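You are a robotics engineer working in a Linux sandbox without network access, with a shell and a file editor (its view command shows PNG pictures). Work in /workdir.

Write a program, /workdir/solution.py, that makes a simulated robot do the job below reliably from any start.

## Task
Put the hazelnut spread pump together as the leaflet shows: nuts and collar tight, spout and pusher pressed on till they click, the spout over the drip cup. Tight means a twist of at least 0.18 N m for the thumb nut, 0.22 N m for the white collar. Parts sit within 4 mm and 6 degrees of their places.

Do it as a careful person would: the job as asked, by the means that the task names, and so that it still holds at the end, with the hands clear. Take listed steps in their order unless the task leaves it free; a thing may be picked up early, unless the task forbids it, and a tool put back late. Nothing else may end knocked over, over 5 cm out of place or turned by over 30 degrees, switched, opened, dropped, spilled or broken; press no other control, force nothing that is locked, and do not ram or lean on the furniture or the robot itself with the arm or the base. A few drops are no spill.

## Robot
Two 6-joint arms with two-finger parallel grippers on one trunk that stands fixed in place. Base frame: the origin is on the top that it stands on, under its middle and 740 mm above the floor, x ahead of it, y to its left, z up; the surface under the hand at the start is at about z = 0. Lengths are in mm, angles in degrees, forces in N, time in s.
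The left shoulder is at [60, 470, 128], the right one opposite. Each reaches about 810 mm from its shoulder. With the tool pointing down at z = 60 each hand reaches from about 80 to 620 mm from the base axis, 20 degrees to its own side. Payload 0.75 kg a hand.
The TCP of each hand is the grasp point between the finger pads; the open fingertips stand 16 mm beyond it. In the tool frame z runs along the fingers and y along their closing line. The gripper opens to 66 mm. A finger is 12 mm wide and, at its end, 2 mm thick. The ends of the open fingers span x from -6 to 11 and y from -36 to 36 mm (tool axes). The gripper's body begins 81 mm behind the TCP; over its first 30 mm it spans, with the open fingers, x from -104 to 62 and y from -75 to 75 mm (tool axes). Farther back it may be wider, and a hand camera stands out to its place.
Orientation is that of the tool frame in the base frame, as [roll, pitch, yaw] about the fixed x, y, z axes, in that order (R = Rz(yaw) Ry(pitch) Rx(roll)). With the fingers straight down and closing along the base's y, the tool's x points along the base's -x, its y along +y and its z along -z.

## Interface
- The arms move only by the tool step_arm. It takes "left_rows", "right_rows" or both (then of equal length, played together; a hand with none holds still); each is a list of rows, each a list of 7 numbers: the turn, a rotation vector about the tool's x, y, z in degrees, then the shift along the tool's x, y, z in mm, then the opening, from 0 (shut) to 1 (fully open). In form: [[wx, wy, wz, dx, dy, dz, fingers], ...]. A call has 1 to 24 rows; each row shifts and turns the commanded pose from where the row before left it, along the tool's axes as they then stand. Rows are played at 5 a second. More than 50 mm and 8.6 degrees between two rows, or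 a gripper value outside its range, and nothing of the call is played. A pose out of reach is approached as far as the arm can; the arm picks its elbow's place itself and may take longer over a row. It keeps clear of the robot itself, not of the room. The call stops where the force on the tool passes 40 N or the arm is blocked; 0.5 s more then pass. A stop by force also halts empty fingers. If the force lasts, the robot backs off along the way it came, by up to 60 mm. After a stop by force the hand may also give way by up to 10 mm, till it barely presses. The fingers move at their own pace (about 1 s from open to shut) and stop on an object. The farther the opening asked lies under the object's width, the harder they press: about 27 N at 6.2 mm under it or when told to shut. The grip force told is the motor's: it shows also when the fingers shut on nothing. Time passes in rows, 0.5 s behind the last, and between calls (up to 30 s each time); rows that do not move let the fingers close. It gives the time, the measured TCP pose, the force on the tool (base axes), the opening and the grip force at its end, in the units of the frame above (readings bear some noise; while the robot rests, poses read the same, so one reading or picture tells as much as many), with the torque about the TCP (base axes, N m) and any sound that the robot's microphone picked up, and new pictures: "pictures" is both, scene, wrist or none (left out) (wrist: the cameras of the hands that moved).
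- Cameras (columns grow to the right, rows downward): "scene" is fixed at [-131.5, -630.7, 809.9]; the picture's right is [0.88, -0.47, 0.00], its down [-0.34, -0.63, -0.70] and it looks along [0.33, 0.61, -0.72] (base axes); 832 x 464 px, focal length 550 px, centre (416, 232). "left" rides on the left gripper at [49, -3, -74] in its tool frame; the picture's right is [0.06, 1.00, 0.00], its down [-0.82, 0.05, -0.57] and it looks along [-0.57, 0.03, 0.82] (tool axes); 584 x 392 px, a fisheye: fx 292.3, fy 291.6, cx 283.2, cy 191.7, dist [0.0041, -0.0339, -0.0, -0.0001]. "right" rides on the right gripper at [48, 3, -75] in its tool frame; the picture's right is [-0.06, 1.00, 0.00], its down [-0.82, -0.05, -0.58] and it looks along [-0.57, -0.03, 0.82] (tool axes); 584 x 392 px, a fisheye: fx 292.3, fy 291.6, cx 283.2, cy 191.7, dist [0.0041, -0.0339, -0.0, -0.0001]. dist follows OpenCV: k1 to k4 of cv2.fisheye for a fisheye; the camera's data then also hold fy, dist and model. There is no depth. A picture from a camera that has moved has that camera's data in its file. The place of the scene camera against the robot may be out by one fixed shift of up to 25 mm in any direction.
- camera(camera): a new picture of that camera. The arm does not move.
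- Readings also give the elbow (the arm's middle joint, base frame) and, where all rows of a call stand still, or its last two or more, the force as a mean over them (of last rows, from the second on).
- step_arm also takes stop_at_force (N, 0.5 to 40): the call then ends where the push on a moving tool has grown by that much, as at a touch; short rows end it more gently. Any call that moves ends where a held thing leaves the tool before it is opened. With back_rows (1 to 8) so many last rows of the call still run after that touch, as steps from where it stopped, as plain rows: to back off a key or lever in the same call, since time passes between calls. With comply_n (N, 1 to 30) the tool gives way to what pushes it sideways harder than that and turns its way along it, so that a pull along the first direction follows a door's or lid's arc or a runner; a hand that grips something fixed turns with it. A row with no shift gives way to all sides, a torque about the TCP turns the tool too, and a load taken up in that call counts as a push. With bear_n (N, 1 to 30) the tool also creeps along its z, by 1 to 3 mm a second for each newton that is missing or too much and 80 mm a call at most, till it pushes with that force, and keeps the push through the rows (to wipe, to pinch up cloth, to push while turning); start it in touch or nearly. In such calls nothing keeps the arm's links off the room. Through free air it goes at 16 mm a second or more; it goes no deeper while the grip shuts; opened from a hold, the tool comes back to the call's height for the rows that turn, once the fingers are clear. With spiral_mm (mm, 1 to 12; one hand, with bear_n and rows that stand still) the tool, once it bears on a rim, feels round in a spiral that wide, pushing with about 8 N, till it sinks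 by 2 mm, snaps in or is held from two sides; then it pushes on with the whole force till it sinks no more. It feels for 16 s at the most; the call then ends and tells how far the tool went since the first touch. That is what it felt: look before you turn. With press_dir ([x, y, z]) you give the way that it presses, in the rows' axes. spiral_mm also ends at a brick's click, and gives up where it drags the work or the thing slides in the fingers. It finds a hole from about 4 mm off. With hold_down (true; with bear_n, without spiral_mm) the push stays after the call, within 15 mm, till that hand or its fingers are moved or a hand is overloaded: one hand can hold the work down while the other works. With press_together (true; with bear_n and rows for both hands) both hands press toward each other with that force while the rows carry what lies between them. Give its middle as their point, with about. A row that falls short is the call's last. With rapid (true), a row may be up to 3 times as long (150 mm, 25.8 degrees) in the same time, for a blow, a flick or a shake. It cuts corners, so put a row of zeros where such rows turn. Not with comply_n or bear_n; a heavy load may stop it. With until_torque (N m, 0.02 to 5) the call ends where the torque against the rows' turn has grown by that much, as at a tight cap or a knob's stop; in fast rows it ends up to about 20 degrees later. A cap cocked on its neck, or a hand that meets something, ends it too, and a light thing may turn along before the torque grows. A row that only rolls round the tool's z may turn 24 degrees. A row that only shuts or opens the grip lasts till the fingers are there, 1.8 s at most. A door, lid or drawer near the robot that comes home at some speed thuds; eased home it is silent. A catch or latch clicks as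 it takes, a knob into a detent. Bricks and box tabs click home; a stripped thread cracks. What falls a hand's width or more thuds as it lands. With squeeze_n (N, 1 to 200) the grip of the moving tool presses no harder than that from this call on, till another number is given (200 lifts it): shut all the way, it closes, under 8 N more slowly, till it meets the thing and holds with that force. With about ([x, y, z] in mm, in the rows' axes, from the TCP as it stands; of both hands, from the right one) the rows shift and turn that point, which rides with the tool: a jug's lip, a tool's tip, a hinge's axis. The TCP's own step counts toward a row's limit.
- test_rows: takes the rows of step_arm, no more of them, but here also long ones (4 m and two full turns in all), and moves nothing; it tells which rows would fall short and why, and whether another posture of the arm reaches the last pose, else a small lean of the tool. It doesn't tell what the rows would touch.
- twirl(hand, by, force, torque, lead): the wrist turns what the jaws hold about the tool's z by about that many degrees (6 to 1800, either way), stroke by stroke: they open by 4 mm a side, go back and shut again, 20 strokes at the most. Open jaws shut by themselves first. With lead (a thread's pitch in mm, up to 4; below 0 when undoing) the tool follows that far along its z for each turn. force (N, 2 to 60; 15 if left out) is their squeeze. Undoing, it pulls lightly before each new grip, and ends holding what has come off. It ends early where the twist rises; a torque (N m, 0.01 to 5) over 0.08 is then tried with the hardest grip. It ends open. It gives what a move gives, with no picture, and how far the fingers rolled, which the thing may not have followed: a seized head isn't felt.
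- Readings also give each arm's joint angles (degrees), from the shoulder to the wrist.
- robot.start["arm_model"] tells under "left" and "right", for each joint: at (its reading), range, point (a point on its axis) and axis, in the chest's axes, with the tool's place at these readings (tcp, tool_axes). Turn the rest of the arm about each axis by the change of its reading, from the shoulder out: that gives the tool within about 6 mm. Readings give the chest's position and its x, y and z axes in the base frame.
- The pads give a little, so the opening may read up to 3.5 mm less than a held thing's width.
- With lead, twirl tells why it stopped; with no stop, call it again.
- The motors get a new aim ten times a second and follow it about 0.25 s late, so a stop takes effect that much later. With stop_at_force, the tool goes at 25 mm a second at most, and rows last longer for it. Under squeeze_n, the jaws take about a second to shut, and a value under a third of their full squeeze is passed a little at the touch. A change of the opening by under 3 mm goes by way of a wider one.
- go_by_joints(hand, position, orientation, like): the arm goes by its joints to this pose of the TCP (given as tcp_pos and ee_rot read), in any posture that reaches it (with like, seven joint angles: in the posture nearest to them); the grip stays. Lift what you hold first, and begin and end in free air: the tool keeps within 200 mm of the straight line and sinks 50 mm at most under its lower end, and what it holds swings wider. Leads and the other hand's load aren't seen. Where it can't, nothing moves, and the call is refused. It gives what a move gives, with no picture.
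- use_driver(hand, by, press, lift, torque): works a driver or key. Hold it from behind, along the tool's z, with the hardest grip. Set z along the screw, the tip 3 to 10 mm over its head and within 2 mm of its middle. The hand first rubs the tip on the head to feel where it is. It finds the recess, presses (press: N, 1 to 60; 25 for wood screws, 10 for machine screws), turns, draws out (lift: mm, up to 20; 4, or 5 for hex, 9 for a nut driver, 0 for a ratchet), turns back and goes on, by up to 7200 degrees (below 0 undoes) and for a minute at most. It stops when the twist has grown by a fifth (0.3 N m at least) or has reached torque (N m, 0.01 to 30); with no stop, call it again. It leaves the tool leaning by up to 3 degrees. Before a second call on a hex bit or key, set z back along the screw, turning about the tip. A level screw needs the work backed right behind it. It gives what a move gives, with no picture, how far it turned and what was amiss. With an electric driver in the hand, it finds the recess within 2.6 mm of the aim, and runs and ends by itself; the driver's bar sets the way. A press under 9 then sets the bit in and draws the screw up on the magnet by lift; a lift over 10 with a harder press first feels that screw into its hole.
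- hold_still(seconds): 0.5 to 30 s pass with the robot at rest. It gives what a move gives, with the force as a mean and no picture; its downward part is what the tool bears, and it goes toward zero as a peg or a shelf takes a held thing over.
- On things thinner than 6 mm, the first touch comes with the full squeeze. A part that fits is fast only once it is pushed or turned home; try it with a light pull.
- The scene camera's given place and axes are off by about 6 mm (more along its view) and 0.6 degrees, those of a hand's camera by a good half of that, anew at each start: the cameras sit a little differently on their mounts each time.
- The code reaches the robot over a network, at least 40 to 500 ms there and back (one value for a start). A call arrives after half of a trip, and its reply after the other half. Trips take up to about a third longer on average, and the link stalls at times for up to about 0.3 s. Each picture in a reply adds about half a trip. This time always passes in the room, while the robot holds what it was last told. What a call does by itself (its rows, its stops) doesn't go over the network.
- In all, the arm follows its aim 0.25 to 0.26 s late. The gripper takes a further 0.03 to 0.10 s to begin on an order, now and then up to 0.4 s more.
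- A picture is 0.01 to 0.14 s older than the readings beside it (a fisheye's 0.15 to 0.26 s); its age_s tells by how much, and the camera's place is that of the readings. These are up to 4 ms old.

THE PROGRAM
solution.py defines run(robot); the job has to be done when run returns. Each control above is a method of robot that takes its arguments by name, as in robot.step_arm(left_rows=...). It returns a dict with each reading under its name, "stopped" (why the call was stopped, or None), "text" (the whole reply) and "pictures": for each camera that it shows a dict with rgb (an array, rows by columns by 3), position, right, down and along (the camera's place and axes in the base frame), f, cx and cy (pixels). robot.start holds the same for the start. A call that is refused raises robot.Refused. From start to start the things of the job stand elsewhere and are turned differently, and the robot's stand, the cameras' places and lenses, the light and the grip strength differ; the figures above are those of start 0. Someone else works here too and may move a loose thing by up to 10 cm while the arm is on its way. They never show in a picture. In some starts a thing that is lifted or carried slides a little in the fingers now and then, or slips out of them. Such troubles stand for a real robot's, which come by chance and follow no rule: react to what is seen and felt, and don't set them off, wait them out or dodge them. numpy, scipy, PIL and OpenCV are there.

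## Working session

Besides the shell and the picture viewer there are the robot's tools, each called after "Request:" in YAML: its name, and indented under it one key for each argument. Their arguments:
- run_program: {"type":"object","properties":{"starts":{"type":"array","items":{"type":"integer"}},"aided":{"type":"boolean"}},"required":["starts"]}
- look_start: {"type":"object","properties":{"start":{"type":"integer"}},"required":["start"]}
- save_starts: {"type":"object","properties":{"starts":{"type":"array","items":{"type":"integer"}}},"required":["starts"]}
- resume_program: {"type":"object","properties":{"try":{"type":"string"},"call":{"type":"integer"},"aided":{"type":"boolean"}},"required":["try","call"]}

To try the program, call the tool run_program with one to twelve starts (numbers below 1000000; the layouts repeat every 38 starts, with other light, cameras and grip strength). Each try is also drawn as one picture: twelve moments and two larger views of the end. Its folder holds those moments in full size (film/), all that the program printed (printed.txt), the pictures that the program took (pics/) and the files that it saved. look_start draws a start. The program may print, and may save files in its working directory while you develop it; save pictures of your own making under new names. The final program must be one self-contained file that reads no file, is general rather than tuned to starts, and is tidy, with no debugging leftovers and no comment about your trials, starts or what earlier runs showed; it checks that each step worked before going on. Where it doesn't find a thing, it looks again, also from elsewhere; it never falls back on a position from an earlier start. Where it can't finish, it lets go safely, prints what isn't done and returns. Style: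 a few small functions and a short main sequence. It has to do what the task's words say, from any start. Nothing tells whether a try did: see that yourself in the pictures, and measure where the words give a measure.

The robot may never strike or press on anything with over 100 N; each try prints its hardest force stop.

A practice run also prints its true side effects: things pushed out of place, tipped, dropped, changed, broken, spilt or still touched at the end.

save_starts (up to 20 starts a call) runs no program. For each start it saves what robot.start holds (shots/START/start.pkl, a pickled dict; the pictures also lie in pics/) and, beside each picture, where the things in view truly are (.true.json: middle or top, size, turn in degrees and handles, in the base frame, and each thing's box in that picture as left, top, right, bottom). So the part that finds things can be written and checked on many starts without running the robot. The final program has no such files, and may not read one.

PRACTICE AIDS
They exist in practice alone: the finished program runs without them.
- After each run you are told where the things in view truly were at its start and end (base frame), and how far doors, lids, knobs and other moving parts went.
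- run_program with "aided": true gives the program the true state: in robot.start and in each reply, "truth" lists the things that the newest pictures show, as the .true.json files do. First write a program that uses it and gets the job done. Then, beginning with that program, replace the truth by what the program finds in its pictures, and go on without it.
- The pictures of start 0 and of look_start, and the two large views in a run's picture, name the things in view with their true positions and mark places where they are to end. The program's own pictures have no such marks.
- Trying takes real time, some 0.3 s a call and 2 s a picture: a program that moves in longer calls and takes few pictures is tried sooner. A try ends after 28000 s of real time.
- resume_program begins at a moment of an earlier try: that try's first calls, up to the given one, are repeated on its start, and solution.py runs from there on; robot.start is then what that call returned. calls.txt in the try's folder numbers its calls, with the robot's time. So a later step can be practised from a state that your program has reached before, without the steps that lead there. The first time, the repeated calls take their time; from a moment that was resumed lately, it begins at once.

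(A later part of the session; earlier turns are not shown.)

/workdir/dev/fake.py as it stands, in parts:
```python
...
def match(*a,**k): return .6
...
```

```bash
cd /workdir; grep -v "      settle\|found" runs/028_start0/log.txt | cut -c1-250 | head -150
```

```text
saved survey.pkl at call 58
[58 84] == cover 1.06 left (array([ 77.4,   5.7, 125.2,   6.3,  45.9, -53.8]), 329.86660256484055) (array([53.7, 35.9, 55. , -3.2, 83.3,  6.7]), 562.0862332077804) lean 8.0
[65 123] <1>   pump 0.7 [ 0.   0.1  0.1 -0.   1.2 -0.6]  | mine-true [ 2.8 -3.5 -1.1] t0.1/0
[65 123] <2>   pump 0.7 [ 0.   0.1  0.1 -0.   1.2 -0.6]  | mine-true [ 2.8 -3.5 -1.1] t0.1/0
[69 130] <3>   on table 0.44 [-0.3 -0.  -0. ] | mine-true [ 2.9 -1.6 -0.5] t0.0/0
[72 135] settled 3 0.47 -0.36 [-0.1 -0.1 -0.1]
[73 135] <4>   on table 0.41 [-0.7 -0.1 -0. ] | mine-true [ 2.2 -1.6 -0.5] t0.0/0
[76 139] <5>   load 0.46 42.9 [-0.5  0.   0.3 -1.1  0.1  1.4] | mine-true [ 1.8 -1.9 -1.9] t1.4/1
[80 146] <6>   load 0.48 42.5 [ 0.5 -0.1  0.8  0.1 -0.  -0.3] | mine [ -2.2  -3.2 180.5] t2.2 true [ -2.5  -3.6 182. ] t2 y178 [166.0, 198.0]
[80 146] <7>   over 0.53 [-0.  -0.   0.   0.2 -0.   0. ] | mine [ -2.3  -3.2 180.4] t2.2 true [ -2.5  -3.6 182. ] t2 y178 [166.0, 198.0]
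[83 151] settled 3 0.52 -1.06 [ 0.2 -0.2 -0.3]
[83 151]     lower 23.94 push -3.21 [-0.  -0.1  0.5 -0.1] [ 0.2 -0.2 -0.3] [-0.1  0.7 -0.1 -0.1  0.2  0.2] [-3.3, 4.7, -2.3] | mine [  0.    0.3 142.4] t0.3 true [ -0.1   0.2 144. ] t1 y-180 [131.0, 157.0]
[84 153]     lower 21.9 push -1.26 [-0.1  0.1  0.3  0.1] [ 0.1 -0.  -0.2] [-0.   0.9 -0.5 -0.2  0.6  0.2] [0.3, -0.3, 2.7] | mine [ -0.1   0.1 140.4] t0.1 true [ -0.1   0.2 142. ] t0 y-180 [129.0, 155.0]
[85 154]     lower 17.19 push -0.36 [0.1 0.2 0.2 0.3] [ 0.1  0.1 -0.1] [-0.   1.  -0.2 -0.2  0.4  0.1] [4.2, -3.8, 3.4] | mine [ -0.3   0.2 135.7] t0.1 true [ -0.1   0.2 137. ] t0 y-180 [125.0, 150.0]
[86 155]     lower 15.6 push 0.25 [ 0.  -0.1  0.2 -0.1] [ 0.1 -0.  -0.1] [-0.   0.9 -0.3 -0.2  0.4  0.2] [3.2, -4.1, 2.5] | mine [  0.    0.1 134.1] t0.1 true [ -0.1   0.2 136. ] t0 y-180 [123.0, 148.0]
[87 156]     lower 10.77 push -0.36 [-0.4  0.4 -0.1  0.4] [ 0.1  0.2 -0.1] [-0.   1.   0.1 -0.2  0.2  0.2] [3.3, -4.5, 3.7] | mine [ -0.4  -0.2 129.3] t0.2 true [ -0.1   0.2 131. ] t0 y-180 [118.0, 143.0]
[88 158]     lower 4.16 push -0.59 [-0.9  0.9 -0.8  0.9] [ 0.1  0.3 -0.1] [-0.   0.9  0.4 -0.1  0.   0.2] [3.7, -5.5, 3.2] | mine [ -0.9  -0.7 122.7] t0.3 true [ -1.2  -0.7 124. ] t0 y-180 [112.0, 136.0]
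[89 159]     lower 3.46 push -0.92 [-0.7  0.6 -0.6  0.6] [ 0.1  0.3 -0.1] [-0.   1.  -0.1 -0.1  0.4  0.2] [2.5, -3.4, 1.8] | mine [ -0.6  -0.5 122. ] t0.3 true [ -0.2  -0.8 124. ] t0 y-180 [111.0, 136.0]
[90 160]     lower 0.98 push -0.75 [-0.3  0.5 -0.4  0.5] [0.2 0.2 0. ] [-0.   0.9  0.1 -0.1  0.3  0.1] [3.7, -5.1, 3.0] | mine [ -0.6  -0.3 119.5] t0.2 true [ -0.1   0.2 121. ] t0 y-180 [109.0, 134.0]
[91 161]     lower -0.42 push -0.97 [-0.4  0.4 -0.4  0.3] [0.2 0.2 0. ] [-0.   0.9 -0.2 -0.1  0.5  0.1] [2.5, -3.1, 2.2] | mine [ -0.4  -0.3 118.1] t0.2 true [ -0.1   0.2 120. ] t0 y-180 [107.0, 132.0]
[92 162]     lower -1.08 push 8.19 [ 0.  -0.1  0.  -0.1] [ 0.2 -0.1 -0. ] [-0.   0.8 -0.3 -0.2  0.4  0.1] [6.4, -8.6, 11.1] | mine [  0.1   0.  117.4] t0.2 true [ -0.1   0.2 119. ] t0 y-180 [107.0, 131.0]
[93 162] <8>   load 0.51 42.5 [-0.   0.4  0.1 -0.1  0.  -0. ] | mine [  0.1   0.  117.4] t0.3 true [ -0.1   0.2 119. ] t0 y-180 [107.0, 131.0]
[96 166] <9>   pump 0.55 [-0.  -0.   0.   0.4  0.1 -1. ] cove:0.50 | mine [ -0.2  -0.1 118.4] t0.1 true [ -0.1   0.2 119. ] t0 y-180 [107.0, 131.0]
saved step2.pkl at call 96
[96 166] == barrel 1.82 left (array([78.2, 10.2, 99.7, -0.9, 48.2, -4.6]), 433.76848322154643) (array([52.8, 23.3, 75.9, -1. , 59. , -4.5]), 511.8700966402698) lean 24.0
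[103 175] <10>   pump 0.66 [ 0.1 -0.   0.1 -0.2 -0.4  0.4] cove:0.62 | mine [ -0.3  -0.2 118.4] t0.0 true [ -0.1   0.2 119. ] t0 y-180 [107.0, 131.0]
[103 175] <11>   pump 0.66 [ 0.1 -0.   0.1 -0.2 -0.4  0.4] cove:0.61 | mine [ -0.3  -0.2 118.4] t0.0 true [ -0.1   0.2 119. ] t0 y-180 [107.0, 131.0]
[107 181] <12>   on table 0.51 [ 0.1 -1.3 -0. ] | mine-true [ 1.2 -2.1  0. ] t0.0/0
[110 186] settled 3 0.37 0.96 [-0.3 -0.7  0.2]
[111 186] <13>   on table 0.47 [ 0.1  0.1 -0. ] | mine-true [ 1.3 -2.   0. ] t0.0/0
[114 190] <14>   load 0.54 39.3 [-0.1  0.   0.2 -0.4 -0.1  1.6] | mine-true [ 2.  -2.7 -1.4] t0.2/0
[118 196] <15>   load 0.55 39.3 [ 0.   0.  -0.   0.   0.1 -0. ] | mine [ -3.3  -4.2 224. ] t1.2 true [ -3.6  -4.4 224. ] t1 y-15 [163.0, 286.0]
[118 196] <16>   over 0.62 [ 0.   0.   0.  -0.1  0.1 -0.1] | mine [ -3.2  -4.2 224.1] t1.2 true [ -3.6  -4.4 224. ] t1 y-15 [163.0, 286.0]
[130 211] settled 12 1.24 0.42 [-0.   0.3 -0.1]
[130 211]     lower 113.42 push -11.77 [-0.3  1.2] [-0.   0.3 -0.1] [ 0.1  0.5  1.  -0.2 -0.2  0.2] [-8.1, 11.5, -8.2] | mine [ -1.3  -0.1 197.4] t0.2 true [ -2.1   0.4 197. ] t0 y-14 [136.0, 259.0]
[131 213]     lower 113.52 push -6.88 [-0.2  1.1] [-0.   0.3 -0.1] [ 0.1  0.7  0.2 -0.2  0.5  0.3] [-4.2, 5.8, -2.1] | mine [ -1.2  -0.  197.5] t0.2 true [ -1.1   0.3 198. ] t0 y-14 [137.0, 259.0]
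[132 214]     lower 112.49 push 0.18 [ 1.4 -0.8] [ 0.  -0.1  0.2] [ 0.1  0.9 -0.2 -0.2  0.5  0.1] [2.7, -4.7, 5.6] | mine [  0.6   1.1 196.5] t0.2 true [  1.    1.1 197. ] t0 y-15 [136.0, 258.0]
[133 215]     lower 107.17 push 1.96 [ 1.5 -1.2] [ 0.  -0.   0.1] [ 0.1  0.9  0.2 -0.3 -0.1  0. ] [4.6, -4.5, 6.0] | mine [  1.    1.2 191.2] t0.1 true [  1.    1.1 191. ] t0 y-15 [130.0, 252.0]
[134 216]     lower 101.73 push 2.21 [ 1.  -0.8] [0.1 0.3 0.1] [ 0.1  1.1  0.5 -0.2 -0.2 -0. ] [5.6, -7.1, 5.4] | mine [  0.8   0.9 185.7] t0.2 true [  1.    1.1 186. ] t0 y-15 [125.0, 247.0]
[135 217]     lower 99.93 push 1.79 [ 1.  -0.9] [0.1 0.3 0.1] [ 0.1  1.2  0.2 -0.2  0.   0. ] [5.4, -6.8, 4.7] | mine [  1.    0.9 183.9] t0.2 true [  1.    1.1 184. ] t0 y-15 [123.0, 245.0]
[136 219]     lower 97.83 push 1.8 [ 1.4 -0.9] [0.1 0.3 0.1] [ 0.1  1.2  0.  -0.2  0.1  0. ] [5.0, -6.4, 5.4] | mine [  1.    1.3 181.8] t0.2 true [  1.    1.1 182. ] t0 y-15 [121.0, 243.0]
[137 220]     lower 94.31 push 1.61 [ 1.2 -1.2] [0.1 0.4 0.1] [ 0.1  1.4 -0.  -0.2  0.1  0.1] [5.6, -7.3, 5.0] | mine [  1.4   1.2 178.3] t0.3 true [  1.    1.1 178. ] t0 y-15 [117.0, 239.0]
[138 221]     lower 92.21 push 1.53 [ 1.5 -1.4] [0.1 0.4 0. ] [ 0.1  1.5 -0.3 -0.2  0.3  0.1] [4.9, -6.9, 4.8] | mine [  1.6   1.5 176.2] t0.3 true [  1.    1.1 176. ] t0 y-15 [115.0, 237.0]
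[139 222]     lower 86.67 push 1.42 [ 0.9 -0.9] [0.  0.6 0. ] [ 0.1  1.5  0.3 -0.3 -0.1  0.1] [7.0, -7.5, 5.4] | mine [  1.2   1.  170.7] t0.5 true [  1.    1.1 171. ] t0 y-14 [110.0, 232.0]
[140 224]     lower 73.23 push 1.47 [ 1.1 -1. ] [ 0.   0.8 -0.1] [ 0.1  1.7  0.1 -0.3  0.1  0.2] [6.2, -7.8, 5.6] | mine [  1.5   1.3 157.2] t0.7 true [  2.   1. 157.] t1 y-14 [96.0, 219.0]
[141 225]     lower 59.11 push 0.58 [ 0.7 -0.8] [ 0.1  1.  -0.1] [ 0.1  1.9  0.2 -0.2  0.   0.3] [8.7, -10.3, 4.8] | mine [  1.4   1.1 143.1] t0.9 true [  1.    1.1 143. ] t1 y-14 [82.0, 205.0]
[142 226]     lower 47.62 push 0.27 [ 0.2 -1. ] [0.2 1.  0.1] [ 0.1  1.8  0.2 -0.2  0.1  0. ] [6.2, -8.6, 3.1] | mine [  1.5   0.6 131.6] t0.9 true [  1.    1.1 132. ] t1 y-15 [71.0, 193.0]
[143 228]     lower 35.43 push -0.15 [ 0.3 -0.7] [0.2 1.  0.1] [ 0.1  1.8  0.3 -0.1  0.  -0. ] [5.6, -6.6, 2.5] | mine [  1.2   0.7 119.4] t0.9 true [  1.    1.1 120. ] t1 y-15 [58.0, 181.0]
[144 229]     lower 27.24 push 1.25 [ 0.6 -0.9] [0.  0.8 0. ] [ 0.2  0.6 -0.1 -0.3  0.4  0.2] [1.0, -1.6, 5.0] | mine [  1.4   0.8 111.2] t0.7 true [  1.    1.1 111. ] t1 y-15 [50.0, 173.0]
[145 230]     lower 16.58 push 1.12 [ 0.8 -0.9] [0.1 0.5 0. ] [ 0.1  0.4  0.1 -0.3  0.2  0.1] [0.9, -0.6, 4.7] | mine [  1.1   0.9 100.6] t0.5 true [  1.    1.1 100. ] t0 y-15 [39.0, 162.0]
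[146 232]     lower 9.16 push 1.73 [ 0.8 -0.7] [0.  0.6 0. ] [ 0.1  0.4 -0.2 -0.3  0.6  0.2] [-0.6, 0.1, 5.8] | mine [ 1.1  0.9 93.2] t0.6 true [ 1.   1.1 93. ] t1 y-15 [32.0, 155.0]
[147 233]     lower 6.27 push 1.31 [ 0.6 -0.8] [ 0.1  0.7 -0.1] [ 0.1  0.4 -0.1 -0.2  0.5  0.2] [-2.1, 1.8, 2.4] | mine [ 1.1  0.8 90.3] t0.6 true [ 1.   1.1 90. ] t1 y-14 [29.0, 152.0]
[148 234]     lower 2.29 push 0.27 [ 0.4 -0.7] [ 0.2  0.7 -0.1] [ 0.1  0.4  0.1 -0.1  0.3  0.2] [1.9, -2.6, 3.3] | mine [ 0.9  0.7 86.3] t0.6 true [ 1.   1.1 86. ] t1 y-14 [25.0, 148.0]
[149 235]     lower 0.48 push 1.04 [-0.  -0.8] [ 0.3  0.8 -0.1] [ 0.   0.5 -0.2 -0.   0.6  0.1] [-0.2, 0.1, 5.4] | mine [ 1.   0.4 84.5] t0.8 true [ 1.   1.1 84. ] t1 y-14 [23.0, 146.0]
[150 237]     lower 0.12 push 8.81 [ 0.3 -1.2] [ 0.3  0.6 -0.2] [ 0.   0.3 -0.3  0.   0.7  0.1] [0.8, -2.2, 12.7] | mine [ 1.2  0.5 84.1] t0.6 true [ 1.   1.1 84. ] t1 y-14 [23.0, 145.0]
[151 237] <17>   load 0.55 39.3 [ 0.2 -0.4 -0.2 -0.3 -0.   0.5] | mine [ 2.1  0.7 83.8] t0.5 true [ 1.   1.1 84. ] t0 y-14 [23.0, 145.0]
[154 240] <18>   pump 0.64 [-0.3  0.3 -0.3  1.1 -0.3 -0.3] cove:0.61 barr:0.63 | mine [-0.2  0.3 83.9] t0.4 true [ 1.   1.1 84. ] t0 y-14 [23.0, 145.0]
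saved step5.pkl at call 154
[154 240] == ball 3.19 right (array([ 30.7, -10.8, 143.9,   2. ,  21.6,  -8.9]), 243.98470216023958) (array([57.8, 33.3, 56.2, -2.6, 65.1,  0.5]), 560.2416588078194) lean 24.0
[164 256] <19>   pump 0.62 [ 0.  -0.2  0.3 -3.3  0.3  0.7] cove:0.60 barr:0.62 | mine [ 0.3  0.2 84. ] t0.2 true [ 1.   1.1 84. ] t0 y-14 [23.0, 145.0]
[164 256] <20>   pump 0.62 [ 0.  -0.2  0.3 -3.3  0.3  0.7] cove:0.61 barr:0.62 | mine [ 0.3  0.2 84. ] t0.2 true [ 1.   1.1 84. ] t0 y-14 [23.0, 145.0]
[168 263] <21>   on table 0.67 [0.8 0.3 0. ] | mine-true [-0.5 -1.1 -0. ] t0.0/0
[171 268] settled 3 0.6 1.17 [-0.2 -0.3  0.1]
[172 268] <22>   on table 0.52 [ 0.4 -0.2  0. ] | mine-true [-0.4 -1.2 -0. ] t0.0/0
[175 272] <23>   load 0.56 14.1 [-0.   2.1  0.2  1.1  0.2 -2.6] | mine-true [-2.8 -1.8  2.8] t1.1/1
[179 279] <24>   load 0.59 14.1 [ 0.  -6.  -0.   0.1 -0.1  0.1] | mine [  3.5  -2.2 190.5] t7.3 true [  2.9  -0.1 188. ] t3 y10 [180.0, 197.0]
[179 279] <25>   over 0.61 [-0.   0.   0.   0.1 -0.2  0.3] | mine [  3.4  -2.1 190.2] t7.3 true [  2.9  -0.1 188. ] t3 y10 [180.0, 197.0]
[185 287] settled 6 0.41 1.08 [ 0.1 -0.1 -0. ]
[185 287]     lower 122.08 push -8.42 [ 0.2 -0.3] [ 0.1 -0.1 -0. ] [-0.   0.8  0.  -0.   0.3  0. ] [-7.1, -10.6, -4.2] | mine [  0.6  -0.2 160.1] t0.1 true [  1.    1.1 159. ] t4 y10 [150.0, 167.0]
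[186 288]     lower 120.98 push 0.53 [ 0.4 -0. ] [ 0.1 -0.1 -0. ] [-0.   1.  -0.5 -0.1  0.7  0. ] [3.1, 4.0, 3.8] | mine [  0.3  -0.  159. ] t0.1 true [ -0.    1.2 157. ] t4 y10 [148.0, 166.0]
[188 289] <26>   load 0.59 14.1 [-0.   2.2  0.  -0.2  0.   0. ] | mine [  0.6  -0.4 153.7] t2.6 true [  1.    1.1 152. ] t4 y10 [143.0, 161.0]
   TEXT 189 step_arm ['heard: thud']
[191 293] <27>   pump 0.65 [ 0.1  0.  -0.1 -0.1  0.   0.1] cove:0.66 barr:0.62 ball:0.00 | mine [ 0.  0. 38.] t0.2 true [-0.   1.2 37. ] t9 y10 [28.0, 46.0]
saved step6.pkl at call 191
[191 293] == spring 2.81 right (array([ 13.9, -40.5, 159.2,   2.6,  36.1, -11.8]), 167.92145368379173) (array([58.1, 34.1, 54.5, -2.8, 66.1,  0.5]), 563.6184572031216) lean 24.0
[198 301] <28>   pump 0.64 [-0.1 -0.  -0.1  0.1 -0.3 -0.2] cove:0.62 barr:0.63 ball:0.00 | mine [ 0.  0. 38.] t0.3 true [-0.   1.2 37. ] t9 y10 [28.0, 46.0]
[198 301] <29>   pump 0.64 [-0.1 -0.  -0.1  0.1 -0.3 -0.2] cove:0.63 barr:0.66 ball:0.00 | mine [ 0.  0. 38.] t0.3 true [-0.   1.2 37. ] t9 y10 [28.0, 46.0]
[202 309] <30>   on table 0.64 [-0.7 -0.6 -0. ] | mine-true [-3.2 -0.8 -0.1] t0.0/0
[205 314] settled 3 0.82 0.7 [-0.3 -0.4  0.1]
[206 314] <31>   on table 0.53 [ 0.7 -0.2 -0. ] | mine-true [-2.5 -1.  -0.2] t0.0/0
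[209 318] <32>   load 0.52 22.2 [ 0.1  1.1 -0.  -1.  -0.1  1.1] | mine-true [-1.7 -0.4 -0.8] t0.9/2
[213 326] <33>   load 0.53 22.2 [ 0.2  0.1 -0.3  0.2  0.3 -0.3] | mine [  2.7  -1.  202.8] t0.1 true [  4.9  -0.3 204. ] t1 y-76 [168.0, 239.0]
[213 326] <34>   over 0.65 [ 0.  -0.  -0.  -0.3  0.3  0.1] | mine [  3.   -1.4 202.7] t0.1 true [  4.9  -0.3 204. ] t1 y-76 [168.0, 239.0]
[218 332] settled 5 0.8 -1.46 [ 0.2 -0.3 -0. ]
[218 332]     lower 116.54 push -9.43 [-0.3  0.7] [ 0.2 -0.3 -0. ] [0.1 0.7 0.2 0.1 0.3 0.2] [-9.1, -14.4, -6.4] | mine [ -0.5  -0.7 183.4] t0.2 true [  0.9   0.1 184. ] t1 y-76 [149.0, 220.0]
[219 333]     lower 116.22 push -0.32 [0.4 0.3] [ 0.3 -0.3 -0.1] [ 0.1  2.9 -0.4 -0.   0.7  0.1] [9.6, 14.2, 4.1] | mine [ -0.1  -0.2 183.1] t0.2 true [  1.    1.1 184. ] t1 y-76 [149.0, 219.0]
[220 335]     lower 113.81 push 2.04 [-0.4 -0.1] [ 0.3 -0.2 -0.1] [ 0.2  2.8 -0.2 -0.1  0.7  0.1] [10.2, 16.8, 5.4] | mine [  0.2  -0.9 180.7] t0.1 true [  1.9   0.  182. ] t1 y-76 [146.0, 217.0]
[221 336]     lower 111.32 push 1.97 [-0.2 -0. ] [ 0.4 -0.2 -0.1] [ 0.1  2.9 -0.3 -0.1  0.7  0.1] [10.1, 17.3, 5.8] | mine [  0.1  -0.7 178.2] t0.1 true [  1.9   0.  179. ] t1 y-76 [144.0, 215.0]
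[222 337]     lower 108.6 push 1.93 [ 0.2 -0.1] [ 0.5 -0.2 -0.1] [ 0.2  2.9 -0.3 -0.2  0.7  0.2] [10.3, 16.6, 5.4] | mine [  0.2  -0.4 175.5] t0.2 true [  1.9   0.  177. ] t1 y-76 [141.0, 212.0]
[223 338]     lower 106.21 push 1.68 [ 0.3 -0.2] [ 0.4 -0.3 -0.1] [ 0.1  2.9 -0.4 -0.1  0.7  0.1] [10.3, 16.6, 5.3] | mine [  0.3  -0.3 173.1] t0.2 true [  2.   1. 174.] t1 y-76 [139.0, 209.0]
[224 339]     lower 105.91 push 1.05 [0.8 0.4] [ 0.4 -0.5 -0.1] [ 0.1  2.9 -0.8 -0.1  0.9  0.1] [7.8, 15.7, 5.6] | mine [ -0.1   0.3 172.8] t0.4 true [  1.    1.1 174. ] t2 y-76 [138.0, 209.0]
[225 341]     lower 92.71 push 1.05 [0.8 0.1] [ 0.5 -0.2 -0. ] [ 0.1  3.1 -0.9 -0.2  1.1  0.2] [8.5, 15.0, 4.3] | mine [  0.1   0.4 159.6] t0.2 true [  1.    1.1 161. ] t1 y-76 [125.0, 196.0]
[226 342]     lower 80.61 push 0.02 [1.4 0.5] [ 0.5 -0.4 -0. ] [ 0.1  3.1 -0.9 -0.1  0.9  0.2] [8.9, 15.7, 3.9] | mine [ -0.2   1.  147.5] t0.3 true [  1.1   2.1 148. ] t1 y-76 [113.0, 184.0]
[227 343]     lower 72.71 push -0.37 [ 0.8 -0.2] [ 0.5 -0.2  0. ] [ 0.1  3.1 -0.7 -0.2  0.9  0.2] [10.5, 15.6, 4.0] | mine [  0.4   0.5 139.6] t0.2 true [  2.   1. 141.] t1 y-77 [105.0, 176.0]
[228 344]     lower 70.31 push -0.34 [ 0.8 -0.3] [ 0.5 -0.3  0.1] [ 0.1  3.  -0.4 -0.2  0.7  0.3] [9.4, 15.5, 3.0] | mine [  0.5   0.5 137.2] t0.2 true [  2.   1. 138.] t1 y-77 [103.0, 173.0]
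[229 346]     lower 68.21 push -0.58 [ 1.1 -0.3] [ 0.5 -0.4  0.1] [ 0.1  2.9 -0.4 -0.2  0.6  0.3] [9.3, 14.2, 3.4] | mine [  0.6   0.7 135.1] t0.3 true [  2.   1. 136.] t1 y-77 [101.0, 172.0]
[230 347]     lower 65.51 push -0.46 [ 1.  -0.4] [ 0.5 -0.4  0.1] [ 0.1  2.9 -0.2 -0.2  0.5  0.3] [9.3, 15.0, 2.6] | mine [  0.7   0.6 132.4] t0.3 true [  2.   1. 133.] t1 y-77 [98.0, 169.0]
[232 348] <35>   load 0.4 22.2 [-0.1  3.   0.3  1.4  0.5 -3.8] | mine [  4.2  -2.8 132.4] t2.9 true [  2.   1. 131.] t1 y-77 [95.0, 166.0]
[235 351] <36>   pump 0.67 [ 0.1 -0.   0.2  0.2 -0.   0. ] cove:0.71 barr:0.63 spri:0.00 ball:0.00 | mine [ 0.  0. 38.] t0.2 true [-0.   1.2 37. ] t9 y10 [28.0, 46.0]
saved step7.pkl at call 235
[235 351] == piston 2.23 left (array([ 80.2,  42.2,  57.5,   5. ,  51. , -15.1]), 557.0981977572064) (array([52.5, 16.9, 80. , -0.3, 53.3, -4.8]), 499.67002470368925) lean 32.0
[245 368] <37>   pump 0.69 [ 0.1  0.1 -0.3  2.5  0.1 -0.4] cove:0.66 barr:0.69 spri:0.00 ball:0.00 | mine [ 0.  0. 38.] t0.1 true [-0.   1.2 37. ] t9 y10 [28.0, 46.0]
[245 368] <38>   pump 0.69 [ 0.1  0.1 -0.3  2.5  0.1 -0.4] cove:0.66 barr:0.62 spri:0.00 ball:0.00 | mine [ 0.  0. 38.] t0.1 true [-0.   1.2 37. ] t9 y10 [28.0, 46.0]
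[249 374] <39>   on table 0.54 [ 1.1 -1.8 -0. ] | mine-true [ 0.7 -0.6 -0.2] t0.0/0
[253 381] settled 4 0.88 -1.18 [-0.4  0.3 -0.2]
[254 381] <40>   on table 0.59 [-0.1 -1.4  0. ] | mine-true [ 0.6 -2.1 -0.2] t0.0/0
[257 384] <41>   load 0.61 10.4 [ 0.2  1.3 -0.7 -1.6  0.4  2.6] | mine-true [ 1.1 -4.8 -1.8] t1.8/0
[261 390] <42>   load 0.6 10.4 [-0.1  0.2  0.2 -0.1 -0.1  0.1] | mine [ -0.4  -1.6 214.7] t0.4 true [ -1.4  -2.7 216. ] t2 y-161 [169.0, 262.0]
[261 390] <43>   over 0.63 [-0.   0.   0.  -0.   0.1 -0.1] | mine [ -0.4  -1.7 214.8] t0.4 true [ -1.4  -2.7 216. ] t2 y-161 [169.0, 262.0]
[266 398] settled 5 0.3 -1.66 [-0.1 -0.4 -0. ]
[266 398]     lower 46.34 push 0.37 [-0.1  0.3] [-0.1 -0.4 -0. ] [ 0.1  0.5  0.2 -0.3  0.3  0.1] [2.4, -3.3, 3.6] | mine [ -0.4  -0.1 194.1] t0.3 true [ -2.2  -0.6 195. ] t2 y-161 [149.0, 242.0]
[267 399]     lower 45.18 push 0.83 [ 0.2 -0. ] [-0.1 -0.5  0.1] [ 0.   0.5  0.1 -0.2  0.4 -0. ] [2.4, -3.3, 5.1] | mine [ -0.1   0.1 192.9] t0.4 true [ -1.2  -0.7 194. ] t2 y-161 [147.0, 240.0]
[268 400]     lower 42.67 push 0.46 [ 0.1 -0. ] [-0.1 -0.5  0. ] [ 0.   0.4  0.2 -0.2  0.3  0. ] [2.4, -3.2, 5.0] | mine [ -0.1   0.  190.4] t0.4 true [ -1.2  -0.7 191. ] t2 y-161 [145.0, 238.0]
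[269 401]     lower 41.73 push 0.77 [ 0.5 -0.8] [-0.1 -0.7  0. ] [ 0.1  0.4 -0.  -0.2  0.3  0. ] [1.4, -2.4, 4.4] | mine [  0.6   0.3 189.5] t0.6 true [ -1.2  -0.7 190. ] t2 y-161 [144.0, 237.0]
[270 402]     lower 39.1 push 0.98 [ 0.7 -0.6] [-0.1 -0.6  0. ] [ 0.   0.5 -0.1 -0.2  0.5  0. ] [1.9, -3.4, 3.7] | mine [  0.4   0.5 186.9] t0.5 true [ -1.2  -0.7 188. ] t2 y-161 [141.0, 234.0]
[271 404]     lower 35.7 push 0.64 [ 0.4 -0.1] [-0.1 -0.6  0. ] [ 0.   0.4  0.2 -0.2  0.3  0.1] [1.4, -2.2, 4.3] | mine [ -0.    0.2 183.4] t0.5 true [ -1.2  -0.7 184. ] t2 y-161 [138.0, 231.0]
[272 405]     lower 24.6 push 0.82 [-0.2  0.2] [-0.1 -0.6  0. ] [ 0.1  0.3  0.2 -0.3  0.4  0.1] [2.3, -3.3, 4.3] | mine [ -0.4  -0.3 172.4] t0.5 true [ -1.2  -0.7 173. ] t2 y-161 [127.0, 220.0]
[273 406]     lower 13.99 push 0.72 [ 0.1 -0.1] [-0.1 -0.9 -0.1] [ 0.1  0.1  0.4 -0.3  0.1  0.2] [2.0, -2.2, 4.4] | mine [ -0.3  -0.2 161.7] t0.8 true [ -1.2  -0.7 162. ] t2 y-161 [116.0, 209.0]
[274 408]     lower 6.37 push 0.32 [-0.7  0.1] [-0.1 -0.8 -0.1] [ 0.1  0.1  0.5 -0.2  0.1  0.2] [-0.3, -1.8, 3.2] | mine [ -0.5  -0.8 154.1] t0.7 true [ -2.3  -1.6 155. ] t2 y-161 [109.0, 202.0]
[275 409]     lower 3.88 push 0.6 [-0.6  0.1] [ 0.  -0.8 -0.1] [ 0.   0.1  0.3 -0.1  0.3  0. ] [0.1, -1.7, 4.0] | mine [ -0.5  -0.7 151.6] t0.7 true [ -2.3  -1.6 152. ] t2 y-161 [106.0, 199.0]
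[276 410]     lower 1.45 push 0.32 [-0.2 -0.4] [-0.  -0.7 -0.2] [ 0.   0.3 -0.  -0.2  0.5  0.2] [-0.4, -1.1, 3.5] | mine [  0.1  -0.2 149.2] t0.6 true [ -1.2  -0.7 150. ] t2 y-161 [103.0, 197.0]
[277 411]     lower -0.92 push 0.76 [ 0.  -0.8] [-0.  -0.8 -0.2] [ 0.1  0.3 -0.  -0.2  0.4  0.3] [1.7, -1.3, 3.7] | mine [  0.4  -0.1 146.8] t0.7 true [ -1.2  -0.7 148. ] t2 y-161 [101.0, 194.0]
[279 412] <44>   load 0.48 10.4 [-0.3  2.8  0.6 -2.  -0.1  3.3] | mine [  2.1   1.4 142.7] t2.1 true [ -1.2  -0.7 145. ] t2 y-161 [99.0, 192.0]
[282 416] <45>   pump 0.68 [ 0.1 -0.1  0.2 -0.6 -0.1 -0.2] cove:0.65 barr:0.69 pist:0.62 spri:0.00 ball:0.00 | mine [ 0.  0. 38.] t0.0 true [-1.1  0.3 37. ] t8 y10 [28.0, 46.0]
saved step8.pkl at call 282
[282 416] == collar 3.39 right (array([  28.2,  -13.3,  151.8,   21.6,   56. , -140. ]), 205.0433275408008) (array([58.1, 33.6, 57.6, -2.9, 63.4,  0.5]), 557.3560454737543) lean 24.0
[292 432] <46>   pump 0.71 [-0.2 -0.  -0.2 -2.8 -0.8 -0.1] cove:0.66 barr:0.70 pist:0.64 spri:0.00 ball:0.00 | mine [ 0.  0. 38.] t0.2 true [-1.1  0.3 37. ] t8 y10 [28.0, 46.0]
[292 432] <47>   pump 0.71 [-0.2 -0.  -0.2 -2.8 -0.8 -0.1] cove:0.69 barr:0.66 pist:0.71 spri:0.00 ball:0.00 | mine [ 0.  0. 38.] t0.2 true [-1.1  0.3 37. ] t8 y10 [28.0, 46.0]
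   TEXT 296 step_arm ["right hand out of reach, approached as far as the arm can: row 1 (row 1: the arm would meet the robot's body; short by 4.0 mm and 0.0 degrees)"]
[297 442] <48>   on table 0.33 [-0.2 -1.5 -0. ] | mine-true [-2.1 -1.2 -0. ] t0.0/0
   TEXT 298 step_arm ["right hand out of reach, approached as far as the arm can: row 1 (row 1: the arm would meet the robot's body; short by 6.0 mm and 0.0 degrees)"]
   TEXT 299 step_arm ["right hand out of reach, approached as far as the arm can: row 1 (row 1: the arm would meet the robot's body; short by 5.0 mm and 0.0 degrees)"]
   TEXT 300 step_arm ["right hand out of reach, approached as far as the arm can: row 1 (row 1: the arm would meet the robot's body; short by 7.0 mm and 0.0 degrees)"]
   TEXT 301 step_arm ["right hand out of reach, approached as far as the arm can: row 1 (row 1: the arm would meet the robot's body; short by 7.0 mm and 1.0 degrees)"]
   TEXT 302 step_arm ["right hand out of reach, approached as far as the arm can: row 1 (row 1: the arm would meet the robot's body; short by 6.0 mm and 1.0 degrees)"]
   TEXT 303 step_arm ["right hand out of reach, approached as far as the arm can: row 1 (row 1: the arm would meet the robot's body; short by 7.0 mm and 1.0 degrees)"]
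   TEXT 304 step_arm ["right hand out of reach, approached as far as the arm can: row 1 (row 1: the arm would meet the robot's body; short by 6.0 mm and 1.0 degrees)"]
   TEXT 305 step_arm ["right hand out of reach, approached as far as the arm can: row 1 (row 1: the arm would meet the robot's body; short by 6.0 mm and 1.0 degrees)"]
   TEXT 306 step_arm ["right hand out of reach, approached as far as the arm can: row 1 (row 1: the arm would meet the robot's body; short by 7.0 mm and 1.0 degrees)"]
   TEXT 307 step_arm ["right hand out of reach, approached as far as the arm can: row 1 (row 1: the arm would meet the robot's body; short by 8.0 mm and 2.0 degrees)"]
   TEXT 308 step_arm ["right hand out of reach, approached as far as the arm can: row 1 (row 1: the arm would meet the robot's body; short by 8.0 mm and 2.0 degrees)"]
   TEXT 309 step_arm ["right hand out of reach, approached as far as the arm can: row 1 (row 1: the arm would meet the robot's body; short by 7.0 mm and 2.0 degrees)"]
   TEXT 310 step_arm ["right hand out of reach, approached as far as the arm can: row 1 (row 1: the arm would meet the robot's body; short by 6.0 mm and 2.0 degrees)"]
   TEXT 311 step_arm ["right hand out of reach, approached as far as the arm can: row 1 (row 1: the arm would meet the robot's body; short by 6.0 mm and 2.0 degrees)"]
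   TEXT 312 step_arm ["right hand out of reach, approached as far as the arm can: row 1 (row 1: the arm would meet the robot's body; short by 6.0 mm and 2.0 degrees)"]
   TEXT 313 step_arm ["right hand out of reach, approached as far as the arm can: row 1 (row 1: the arm would meet the robot's body; short by 6.0 mm and 2.0 degrees)"]
   TEXT 314 step_arm ["right hand out of reach, approached as far as the arm can: row 1 (row 1: the arm would meet the robot's body; short by 6.0 mm and 2.0 degrees)"]
   TEXT 315 step_arm ["right hand out of reach, approached as far as the arm can: row 1 (row 1: the arm would meet the robot's body; short by 6.0 mm and 2.0 degrees)"]
   TEXT 316 step_arm ["right hand out of reach, approached as far as the arm can: row 1 (row 1: the arm would meet the robot's body; short by 8.0 mm and 2.0 degrees)"]
   TEXT 317 step_arm ["right hand out of reach, approached as far as the arm can: row 1 (row 1: the arm would meet the robot's body; short by 7.0 mm and 2.0 degrees)"]
```

```bash
cd /workdir; cat > dev/lg.sh <<'E'
#!/bin/bash
# lg.sh RUN FROMCALL TOCALL [pattern to drop] [width]
awk -v a=$2 -v b=$3 '{ if (match($0,/^\[[0-9]+ /)) c=substr($0,2,RLENGTH-2)+0; else if ($1=="TEXT"||$1=="STOP") c=$2+0; if (c>=a && c<=b) print }' /workdir/runs/$1/log.txt | grep -v "${4:-      settle\|found\|  lower \|allow a}" | sed 's/array//g; s/  */ /g; s/\[ /[/g; s/ \]/]/g; s/\([0-9]\.[0-9]\)[0-9]\{4,\}/\1/g; s/out of reach, approached as far as the arm can//; s/ spri:0.00\| ball:0.00//g' | cut -c1-${5:-210}
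E
chmod +x dev/lg.sh; dev/lg.sh 028_start0 318 600 "      settle\|found\|meet the robot" | head -70; grep -h "TEXT" runs/028_*/log.txt | sed 's/[0-9.]\+/N/g' | cut -c1-220 | sort | uniq -c | sort -rn | head -20
```

```text
 TEXT 325 step_arm ['right hand : row 16 (row 16: joint 5 at its end (1 is at the shoulder); short by 14.0 mm and 8.0 degrees)']
 TEXT 326 step_arm ['right hand : row 1 (row 1: joint 5 at its end (1 is at the shoulder); short by 26.0 mm and 0.0 degrees)']
[382 546] == collar 3.41 right (([28.2, -13.3, 151.9, 21.6, 56. , -139.9]), 204.8) (([58.1, 33.6, 57.5, -2.8, 63.6, 0.6]), 557.5) lean 24.0
[389 568] <49> pump 0.69 [0. 0. -0.4 -2.6 0.6 0.5] cove:0.65 barr:0.68 pist:0.64 | mine [0. 0. 38.] t0.2 true [-1.1 0.3 37.] t8 y10 [28.0, 46.0]
[389 568] <50> pump 0.69 [0. 0. -0.4 -2.6 0.6 0.5] cove:0.71 barr:0.66 pist:0.68 | mine [0. 0. 38.] t0.2 true [-1.1 0.3 37.] t8 y10 [28.0, 46.0]
[394 577] <51> on table 0.35 [-0.4 -0.3 -0.] | mine-true [-2.5 0.1 -0.] t0.0/0
saved step9.pkl at call 418
 TEXT 422 step_arm ['right hand : row 4 (row 4: joint 6 at its end (1 is at the shoulder); short by 6.0 mm and 4.0 degrees)']
[424 606] == portion ring 3.14 right (([111.2, -9.7, 149.9, -16.4, 15.2, 21.5]), 214.7) (([58.3, 34.3, 53.8, -3. , 66.6, 1.1]), 564.8) lean 24.0
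[431 616] <52> pump 0.71 [-0. -0. -0. -0.1 -0.2 -0.3] cove:0.65 barr:0.73 pist:0.64 | mine [0. 0. 38.] t0.3 true [-1.1 0.3 37.] t8 y10 [28.0, 46.0]
[431 616] <53> pump 0.71 [-0. -0. -0. -0.1 -0.2 -0.3] cove:0.72 barr:0.67 pist:0.69 | mine [0. 0. 38.] t0.3 true [-1.1 0.3 37.] t8 y10 [28.0, 46.0]
[435 623] <54> on table 0.75 [-0.8 1.3 -0.] | mine-true [-1.2 3.8 -0.1] t0.0/0
[438 628] settled 3 0.38 -0.23 [0.1 -0.5 -0.2]
[439 628] <55> on table 0.66 [0.2 0.8 -0.] | mine-true [-1. 4.6 -0.1] t0.0/0
[442 632] <56> load 0.71 22.1 [0.1 1.4 -0.1 -0.4 -0. 1.] | mine-true [-1.2 4.8 -0.7] t0.4/1
[446 640] <57> load 0.62 22.1 [-0.5 0.6 0.5 1. -0. 1.] | mine [5.5 -3.9 232.] t0.9 true [6.4 -4.5 232.] t2 y-77 [223.0, 241.0]
[446 640] <58> over 0.67 [0. 0. -0. 0.2 0.3 0.] | mine [5.3 -4.1 232.] t0.9 true [6.4 -4.5 232.] t2 y-77 [223.0, 241.0]
[451 647] settled 5 0.78 -0.47 [-0.2 -0.5 -0.1]
[451 647] lower 49.53 push -0.33 [-0.2 -0.7] [-0.2 -0.5 -0.1] [-0.1 0.6 0.7 0.1 0. -0.1] [2.1, 3.1, 3.5] | mine [1.4 -0. 206.5] t0.4 true [2.9 -0.1 207.] t2 y-76 [198.0, 215.0]
[452 648] lower 49.72 push 0.17 [0.1 0.1] [-0.2 -0.7 -0.] [-0.1 0.7 0.1 -0. 0.4 -0.1] [3.0, 3.6, 4.1] | mine [0.6 0.4 206.7] t0.6 true [1.9 0. 207.] t2 y-76 [198.0, 215.0]
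[453 649] lower 46.63 push 0.78 [0.4 0.3] [-0.2 -0.7 -0.1] [-0.1 0.7 0.2 0. 0.2 -0.2] [3.3, 4.9, 4.0] | mine [0.4 0.6 203.6] t0.6 true [1.9 0. 204.] t2 y-76 [195.0, 212.0]
[454 651] lower 45.63 push -3.78 [0.4 0.6] [-0.2 -0.7 -0.1] [-0.1 3. -0.3 0. 0.6 -0.2] [1.4, 3.7, -2.8] | mine [0.2 0.7 202.6] t0.6 true [0.9 0.1 203.] t2 y-76 [194.0, 211.0]
[455 652] lower 45.14 push 1.61 [0.3 0.6] [-0.3 -0.6 -0.] [-0.1 3. -0.8 0.1 1.1 -0.1] [9.4, 16.1, 5.9] | mine [0.1 0.6 202.1] t0.6 true [0.9 0.1 202.] t2 y-76 [193.0, 211.0]
[456 653] lower 43.13 push 1.78 [0.1 0.8] [-0.3 -0.6 0.] [-0.1 3.1 -1. 0.1 1.2 -0.1] [10.0, 15.7, 5.6] | mine [-0.1 0.4 200.1] t0.6 true [0.9 0.1 200.] t2 y-76 [191.0, 209.0]
[457 654] lower 38.34 push 1.67 [-0. 0.6] [-0.3 -0.8 -0.] [-0.1 2.7 0.1 0.1 0.2 -0.1] [10.9, 16.5, 4.7] | mine [0.1 0.3 195.3] t0.8 true [0.9 0.1 195.] t3 y-76 [187.0, 204.0]
[458 656] lower 36.14 push 0.78 [-0.2 0.5] [-0.3 -0.7 -0.] [-0.1 2.8 -0.1 0.1 0.4 -0.1] [7.1, 10.7, 1.7] | mine [0.2 0.1 193.1] t0.7 true [0.9 0.1 193.] t3 y-76 [184.0, 202.0]
[459 657] lower 23.54 push 0.6 [0.2 0.9] [-0.3 -0.7 0.2] [-0.1 2.9 -0.2 0.1 0.4 0.1] [9.6, 16.5, 3.9] | mine [-0.2 0.6 180.5] t0.8 true [0.9 0.1 180.] t3 y-76 [171.0, 189.0]
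[460 658] lower 15.01 push 0.34 [1.2 1.2] [-0.1 -1.1 0.1] [-0. 2.9 -0.6 -0.2 0.6 0.1] [8.4, 13.8, 2.9] | mine [-0.4 1.6 172.] t0.9 true [1. 1.1 172.] t3 y-76 [163.0, 181.0]
[461 660] lower 5.61 push -0.44 [0.8 0.2] [-0. -0.9 0.1] [-0.1 2.8 -0.2 -0.2 0.5 0.2] [9.6, 15.2, 2.7] | mine [0.6 1.2 162.6] t0.7 true [1.9 0. 162.] t3 y-76 [154.0, 171.0]
[462 661] lower 3.21 push -0.6 [0.7 0.4] [-0. -0.9 0.2] [-0. 2.7 -0.1 -0.2 0.4 0.3] [9.0, 14.9, 2.4] | mine [0.4 1.1 160.2] t0.8 true [1.9 0. 160.] t3 y-76 [151.0, 169.0]
[463 662] lower 0.21 push -0.7 [-0. -0.5] [-0.1 -0.9 0.1] [-0. 2.5 0.3 -0.2 0.3 0.2] [9.3, 15.3, 2.6] | mine [1.2 0.3 157.2] t0.7 true [1.9 0. 157.] t3 y-76 [148.0, 166.0]
[464 663] lower 0.2 push -0.75 [0.3 0.3] [-0. -1.1 0.2] [0. 2.5 -0. -0.3 0.3 0.4] [9.5, 13.8, 1.9] | mine [0.4 0.7 157.2] t1.0 true [1.9 0. 157.] t3 y-76 [148.0, 166.0]
[466 664] <59> load 0.53 22.1 [-0.4 0.2 0.4 -0. 0. 0.2] | mine [0.6 0.2 154.] t1.0 true [1.9 0. 154.] t3 y-76 [145.0, 163.0]
[469 668] <60> pump 0.55 [0.2 0. 0.2 0.1 0.6 0.5] cove:0.71 barr:0.64 port:0.08 pist:0.52 | mine [0. 0. 38.] t0.1 true [-1.1 0.3 37.] t8 y10 [28.0, 46.0]
saved step10.pkl at call 469
[469 668] == spout 3.85 right (([47.8, 43. , 65. , -36.1, 69.2, 92.1]), 540.8) (([54.1, 29.8, 53.9, 10.4, 65.4, -25.3]), 564.7) lean 32.0
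[476 676] <61> pump 0.63 [0.1 0.1 -0. -0.8 0.3 -0.5] cove:0.66 barr:0.66 port:0.14 pist:0.63 | mine [0. 0. 38.] t0.1 true [-1.1 0.3 37.] t8 y10 [28.0, 46.0]
[476 676] <62> pump 0.63 [0.1 0.1 -0. -0.8 0.3 -0.5] cove:0.66 barr:0.00 port:0.01 pist:0.69 | mine [0. 0. 38.] t0.1 true [-1.1 0.3 37.] t8 y10 [28.0, 46.0]
[481 685] <63> on table 0.58 [2.2 0.7 -0.] | mine-true [1.1 -5.8 0.5] t0.0/0
[485 691] settled 4 1.07 -0.82 [-0.4 0. -0.2]
[486 691] <64> on table 0.39 [-0.7 0.4 0.] | mine-true [0.3 -5.4 0.5] t0.0/0
[489 695] <65> load 0.46 9.0 [0.2 1.1 -0.1 -2.6 0.1 3.2] | mine-true [3.2 -6.3 -0.9] t1.3/0
[493 703] <66> load 0.58 9.1 [0.3 -1.5 1.3 0.7 -0.3 -1.1] | mine [1.6 -47.6 234.] t1.5 true [2.7 -49.4 234.] t3 y-2 [214.0, 253.0]
[493 703] <67> over 0.53 [-0. 0. -0. -0. -0.2 -0.] | mine [1.6 -47.4 234.] t1.5 true [2.7 -49.4 234.] t3 y-2 [214.0, 253.0]
[496 708] settled 3 0.35 -0.25 [0.1 -0.2 -0.2]
[496 708] press 20.75 push 1.65 [-0.1 -0.3] [0.1 -0.2 -0.2] [0. 3. 0.1 -0.4 0. 0.1] [11.3, 17.0, 4.5] | mine [1. -47.1 217.1] t0.3 true [1.7 -49.2 217.] t1 y-1 [198.0, 236.0]
[497 709] press 20.05 push 1.35 [-0.1 -0.7] [0.1 -0.2 -0.2] [-0. 3. -0.2 -0.4 0.4 0.1] [10.6, 13.5, 3.7] | mine [1.4 -47.1 216.4] t0.3 true [2.7 -49.4 216.] t1 y-1 [197.0, 236.0]
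[498 710] press 17.23 push 1.65 [-0.1 -0.5] [0.2 -0.1 -0.1] [0.1 3.1 -0.3 -0.6 0.5 0.3] [11.8, 15.1, 5.0] | mine [1. -47.2 213.6] t0.2 true [1.7 -49.2 213.] t1 y-1 [194.0, 233.0]
[499 711] press 14.35 push 1.21 [0.1 -0.5] [0.2 -0.2 -0.] [0. 3. -0.1 -0.5 0.3 0.2] [12.4, 14.3, 5.2] | mine [1.1 -46.9 210.7] t0.3 true [1.7 -49.2 210.] t1 y-1 [191.0, 230.0]
[500 712] press 11.55 push 1.48 [0. -0.3] [0.1 -0.1 -0.1] [0. 3.1 -0.2 -0.6 0.4 0.2] [11.4, 15.5, 4.4] | mine [0.9 -47. 207.9] t0.2 true [1.7 -49.2 208.] t1 y-1 [188.0, 227.0]
[501 713] press 10.96 push 1.29 [-0.2 -0.6] [0.2 -0.3 -0.1] [0. 2.8 -0. -0.6 0.3 0.2] [10.5, 15.9, 3.8] | mine [1.2 -47.2 207.2] t0.4 true [1.7 -49.2 207.] t2 y-1 [187.0, 227.0]
[502 714] press 11.06 push 0.87 [-0.2 -0.5] [0.3 -0.5 -0.1] [0. 2.6 -0.2 -0.7 0.4 0.3] [9.4, 12.9, 4.0] | mine [1.1 -47.3 207.2] t0.7 true [1.7 -49.2 207.] t2 y-1 [187.0, 227.0]
[503 716] press 8.96 push 0.94 [-0. -0.1] [0.3 -0.5 -0.] [0. 2.7 -0.3 -0.7 0.5 0.3] [9.5, 13.3, 3.6] | mine [0.7 -47.1 205.1] t0.7 true [1.7 -49.2 205.] t2 y-1 [185.0, 225.0]
[504 717] press 1.27 push 0.37 [-0.5 -0.8] [0.2 -0.1 -0.] [0. 2.7 0.5 -0.6 0.1 0.1] [10.9, 15.4, 4.6] | mine [1.3 -47.5 197.6] t0.2 true [1.7 -49.2 197.] t1 y-1 [178.0, 217.0]
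[505 718] press 1.77 push -1.13 [-0.3 -0.3] [0.3 -0.3 -0.] [0. 2.7 0. -0.6 0.4 0.3] [7.6, 9.2, 1.2] | mine [0.8 -47.3 198.] t0.4 true [1.7 -49.2 198.] t2 y-1 [178.0, 217.0]
[506 719] press 0.39 push 1.08 [0.4 0.6] [0.3 -0.5 -0.1] [0. 2.7 -0.2 -0.6 0.4 0.2] [10.8, 13.8, 5.6] | mine [0. -46.6 196.5] t0.7 true [0.7 -49.1 196.] t2 y-1 [176.0, 216.0]
[507 720] press 0.2 push 2.09 [0.3 0.8] [0.4 -0.8 -0.] [0. 2.5 -0.1 -0.5 0.1 0.2] [9.4, 13.6, 5.1] | mine [-0.2 -46.7 196.2] t1.0 true [0.7 -49.1 196.] t2 y-1 [176.0, 216.0]
 TEXT 508 step_arm ['heard: snap']
[508 722] press -0.67 push 3.14 [-1. -0.2] [0.2 -0.7 -0.] [0. 1.8 0.3 -0.2 -0.3 0.] [9.5, 13.2, 6.1] | mine [0.8 -48. 195.5] t0.8 true [1.6 -50.2 195.] t2 y-1 [175.0, 215.0]
[509 723] press -0.69 push -2.64 [-1.2 -0.6] [0.2 -0.6 -0.] [0. 1.4 0.3 -0.1 -0.5 0.] [3.2, 4.8, 0.4] | mine [1.1 -48.3 195.5] t0.7 true [1.6 -50.2 195.] t2 y-1 [175.0, 215.0]
[510 724] press -0.69 push -0.79 [-1.7 -1.] [0.1 -0.4 -0.1] [0. 0.7 -0.1 -0.1 0.2 0.1] [-0.4, -1.1, 3.4] | mine [1.5 -48.8 195.6] t0.5 true [1.6 -50.2 195.] t2 y-1 [175.0, 215.0]
[511 725] press -0.69 push -0.61 [-1.5 -0.8] [0.2 -0.5 -0.1] [0. 0.6 -0.3 -0. 0.5 0.1] [-2.2, -1.4, 2.6] | mine [1.4 -48.6 195.5] t0.6 true [1.6 -50.2 195.] t2 y-1 [175.0, 215.0]
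[513 730] press -1.64 push 7.51 [0.3 1.5] [0.5 -1.4 -0.5] [0. 0.3 0.3 0.1 -0.7 -0.4] [6.5, 8.3, 11.5] | mine [-0.4 -46.8 194.] t1.6 true [-1.3 -48.9 195.] t1 y-3 [176.0, 214.0]
[514 732] press -1.65 push 5.0 [0. 1.2] [0.4 -1.3 -0.1] [0. -0.3 0.5 0.4 -1.3 -0.3] [1.3, 0.5, 7.2] | mine [-0.4 -47.1 194.2] t1.5 true [-1.3 -48.9 195.] t1 y-4 [176.0, 214.0]
[515 733] press -1.58 push 0.53 [-1.9 -1.5] [0.1 -0.4 -0.1] [-0. -0.7 0.2 0.5 -0.6 -0.4] [-6.0, -8.8, 4.2] | mine [2.1 -49. 194.7] t0.5 true [0.6 -50.1 195.] t2 y-4 [174.0, 215.0]
[516 734] press -1.58 push 3.54 [-1.8 -1.5] [0.1 -0.4 -0.1] [-0. -0.8 -0.1 0.5 -0.1 -0.4] [-4.9, -6.5, 7.7] | mine [2.1 -48.9 194.7] t0.5 true [0.6 -50.1 195.] t2 y-4 [174.0, 215.0]
[517 735] press -1.79 push 11.29 [-0.5 -0.5] [0.3 -0.7 0.1] [-0. -1.3 -0. 0.5 -0.7 -0.2] [3.5, 3.3, 14.9] | mine [1. -47.6 194.4] t0.8 true [-0.4 -50. 195.] t2 y-4 [176.0, 215.0]
[519 740] press -2.24 push 9.66 [0.1 0.] [0.4 -0.4 -0.] [0. -1.3 -0.7 0.3 -0.5 -0.1] [-2.4, -1.5, 13.1] | mine [0.5 -46.9 193.9] t0.6 true [-1.3 -48.9 195.] t1 y-4 [176.0, 214.0]
[521 746] press -2.34 push 12.61 [-0.1 -0.5] [0.4 -0.4 -0.] [0. -1.8 -0.7 0.4 -0.7 -0.1] [-4.2, -5.2, 14.3] | mine [1. -47.2 193.8] t0.6 true [-1.3 -48.9 195.] t1 y-4 [176.0, 214.0]
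[522 747] press -2.13 push 13.09 [-0.2 -0.9] [0.3 -0.3 -0.1] [-0. -2.1 -1.1 0.5 -0.6 -0.2] [-7.1, -7.8, 14.9] | mine [1.5 -47.3 194.1] t0.5 true [-0.3 -49. 195.] t1 y-4 [176.0, 214.0]
    328    TEXT N step_arm ['stops so far: N, the hardest at N N']
    107    TEXT N step_arm ['head pan, tilt: [N, N]']
     74    TEXT N step_arm ["right hand out of reach, approached as far as the arm can: row N (row N: the arm would meet the robot's body; short by N mm and N degrees)"]
     35    TEXT N go_by_joints ['stops so far: N, the hardest at N N']
     14    TEXT N go_by_joints ['head pan, tilt: [N, N]']
      4    TEXT N step_arm ['right hand out of reach, approached as far as the arm can: row N (row N: joint N at its end (N is at the shoulder); short by N mm and N degrees)']
      4    TEXT N step_arm ['heard: thud']
      4    TEXT N hold_still ['stops so far: N, the hardest at N N']
      3    TEXT N step_arm ['the left upper arm leant on something, up to N N', 'hardest press of base, trunk or arm so far: N N', 'stops so far: N']
      2    TEXT N step_arm ['heard: snap']
      1    TEXT N go_by_joints ['the left upper arm leant on something, up to N N', 'hardest press of base, trunk or arm so far: N N', 'stops so far: N']
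```

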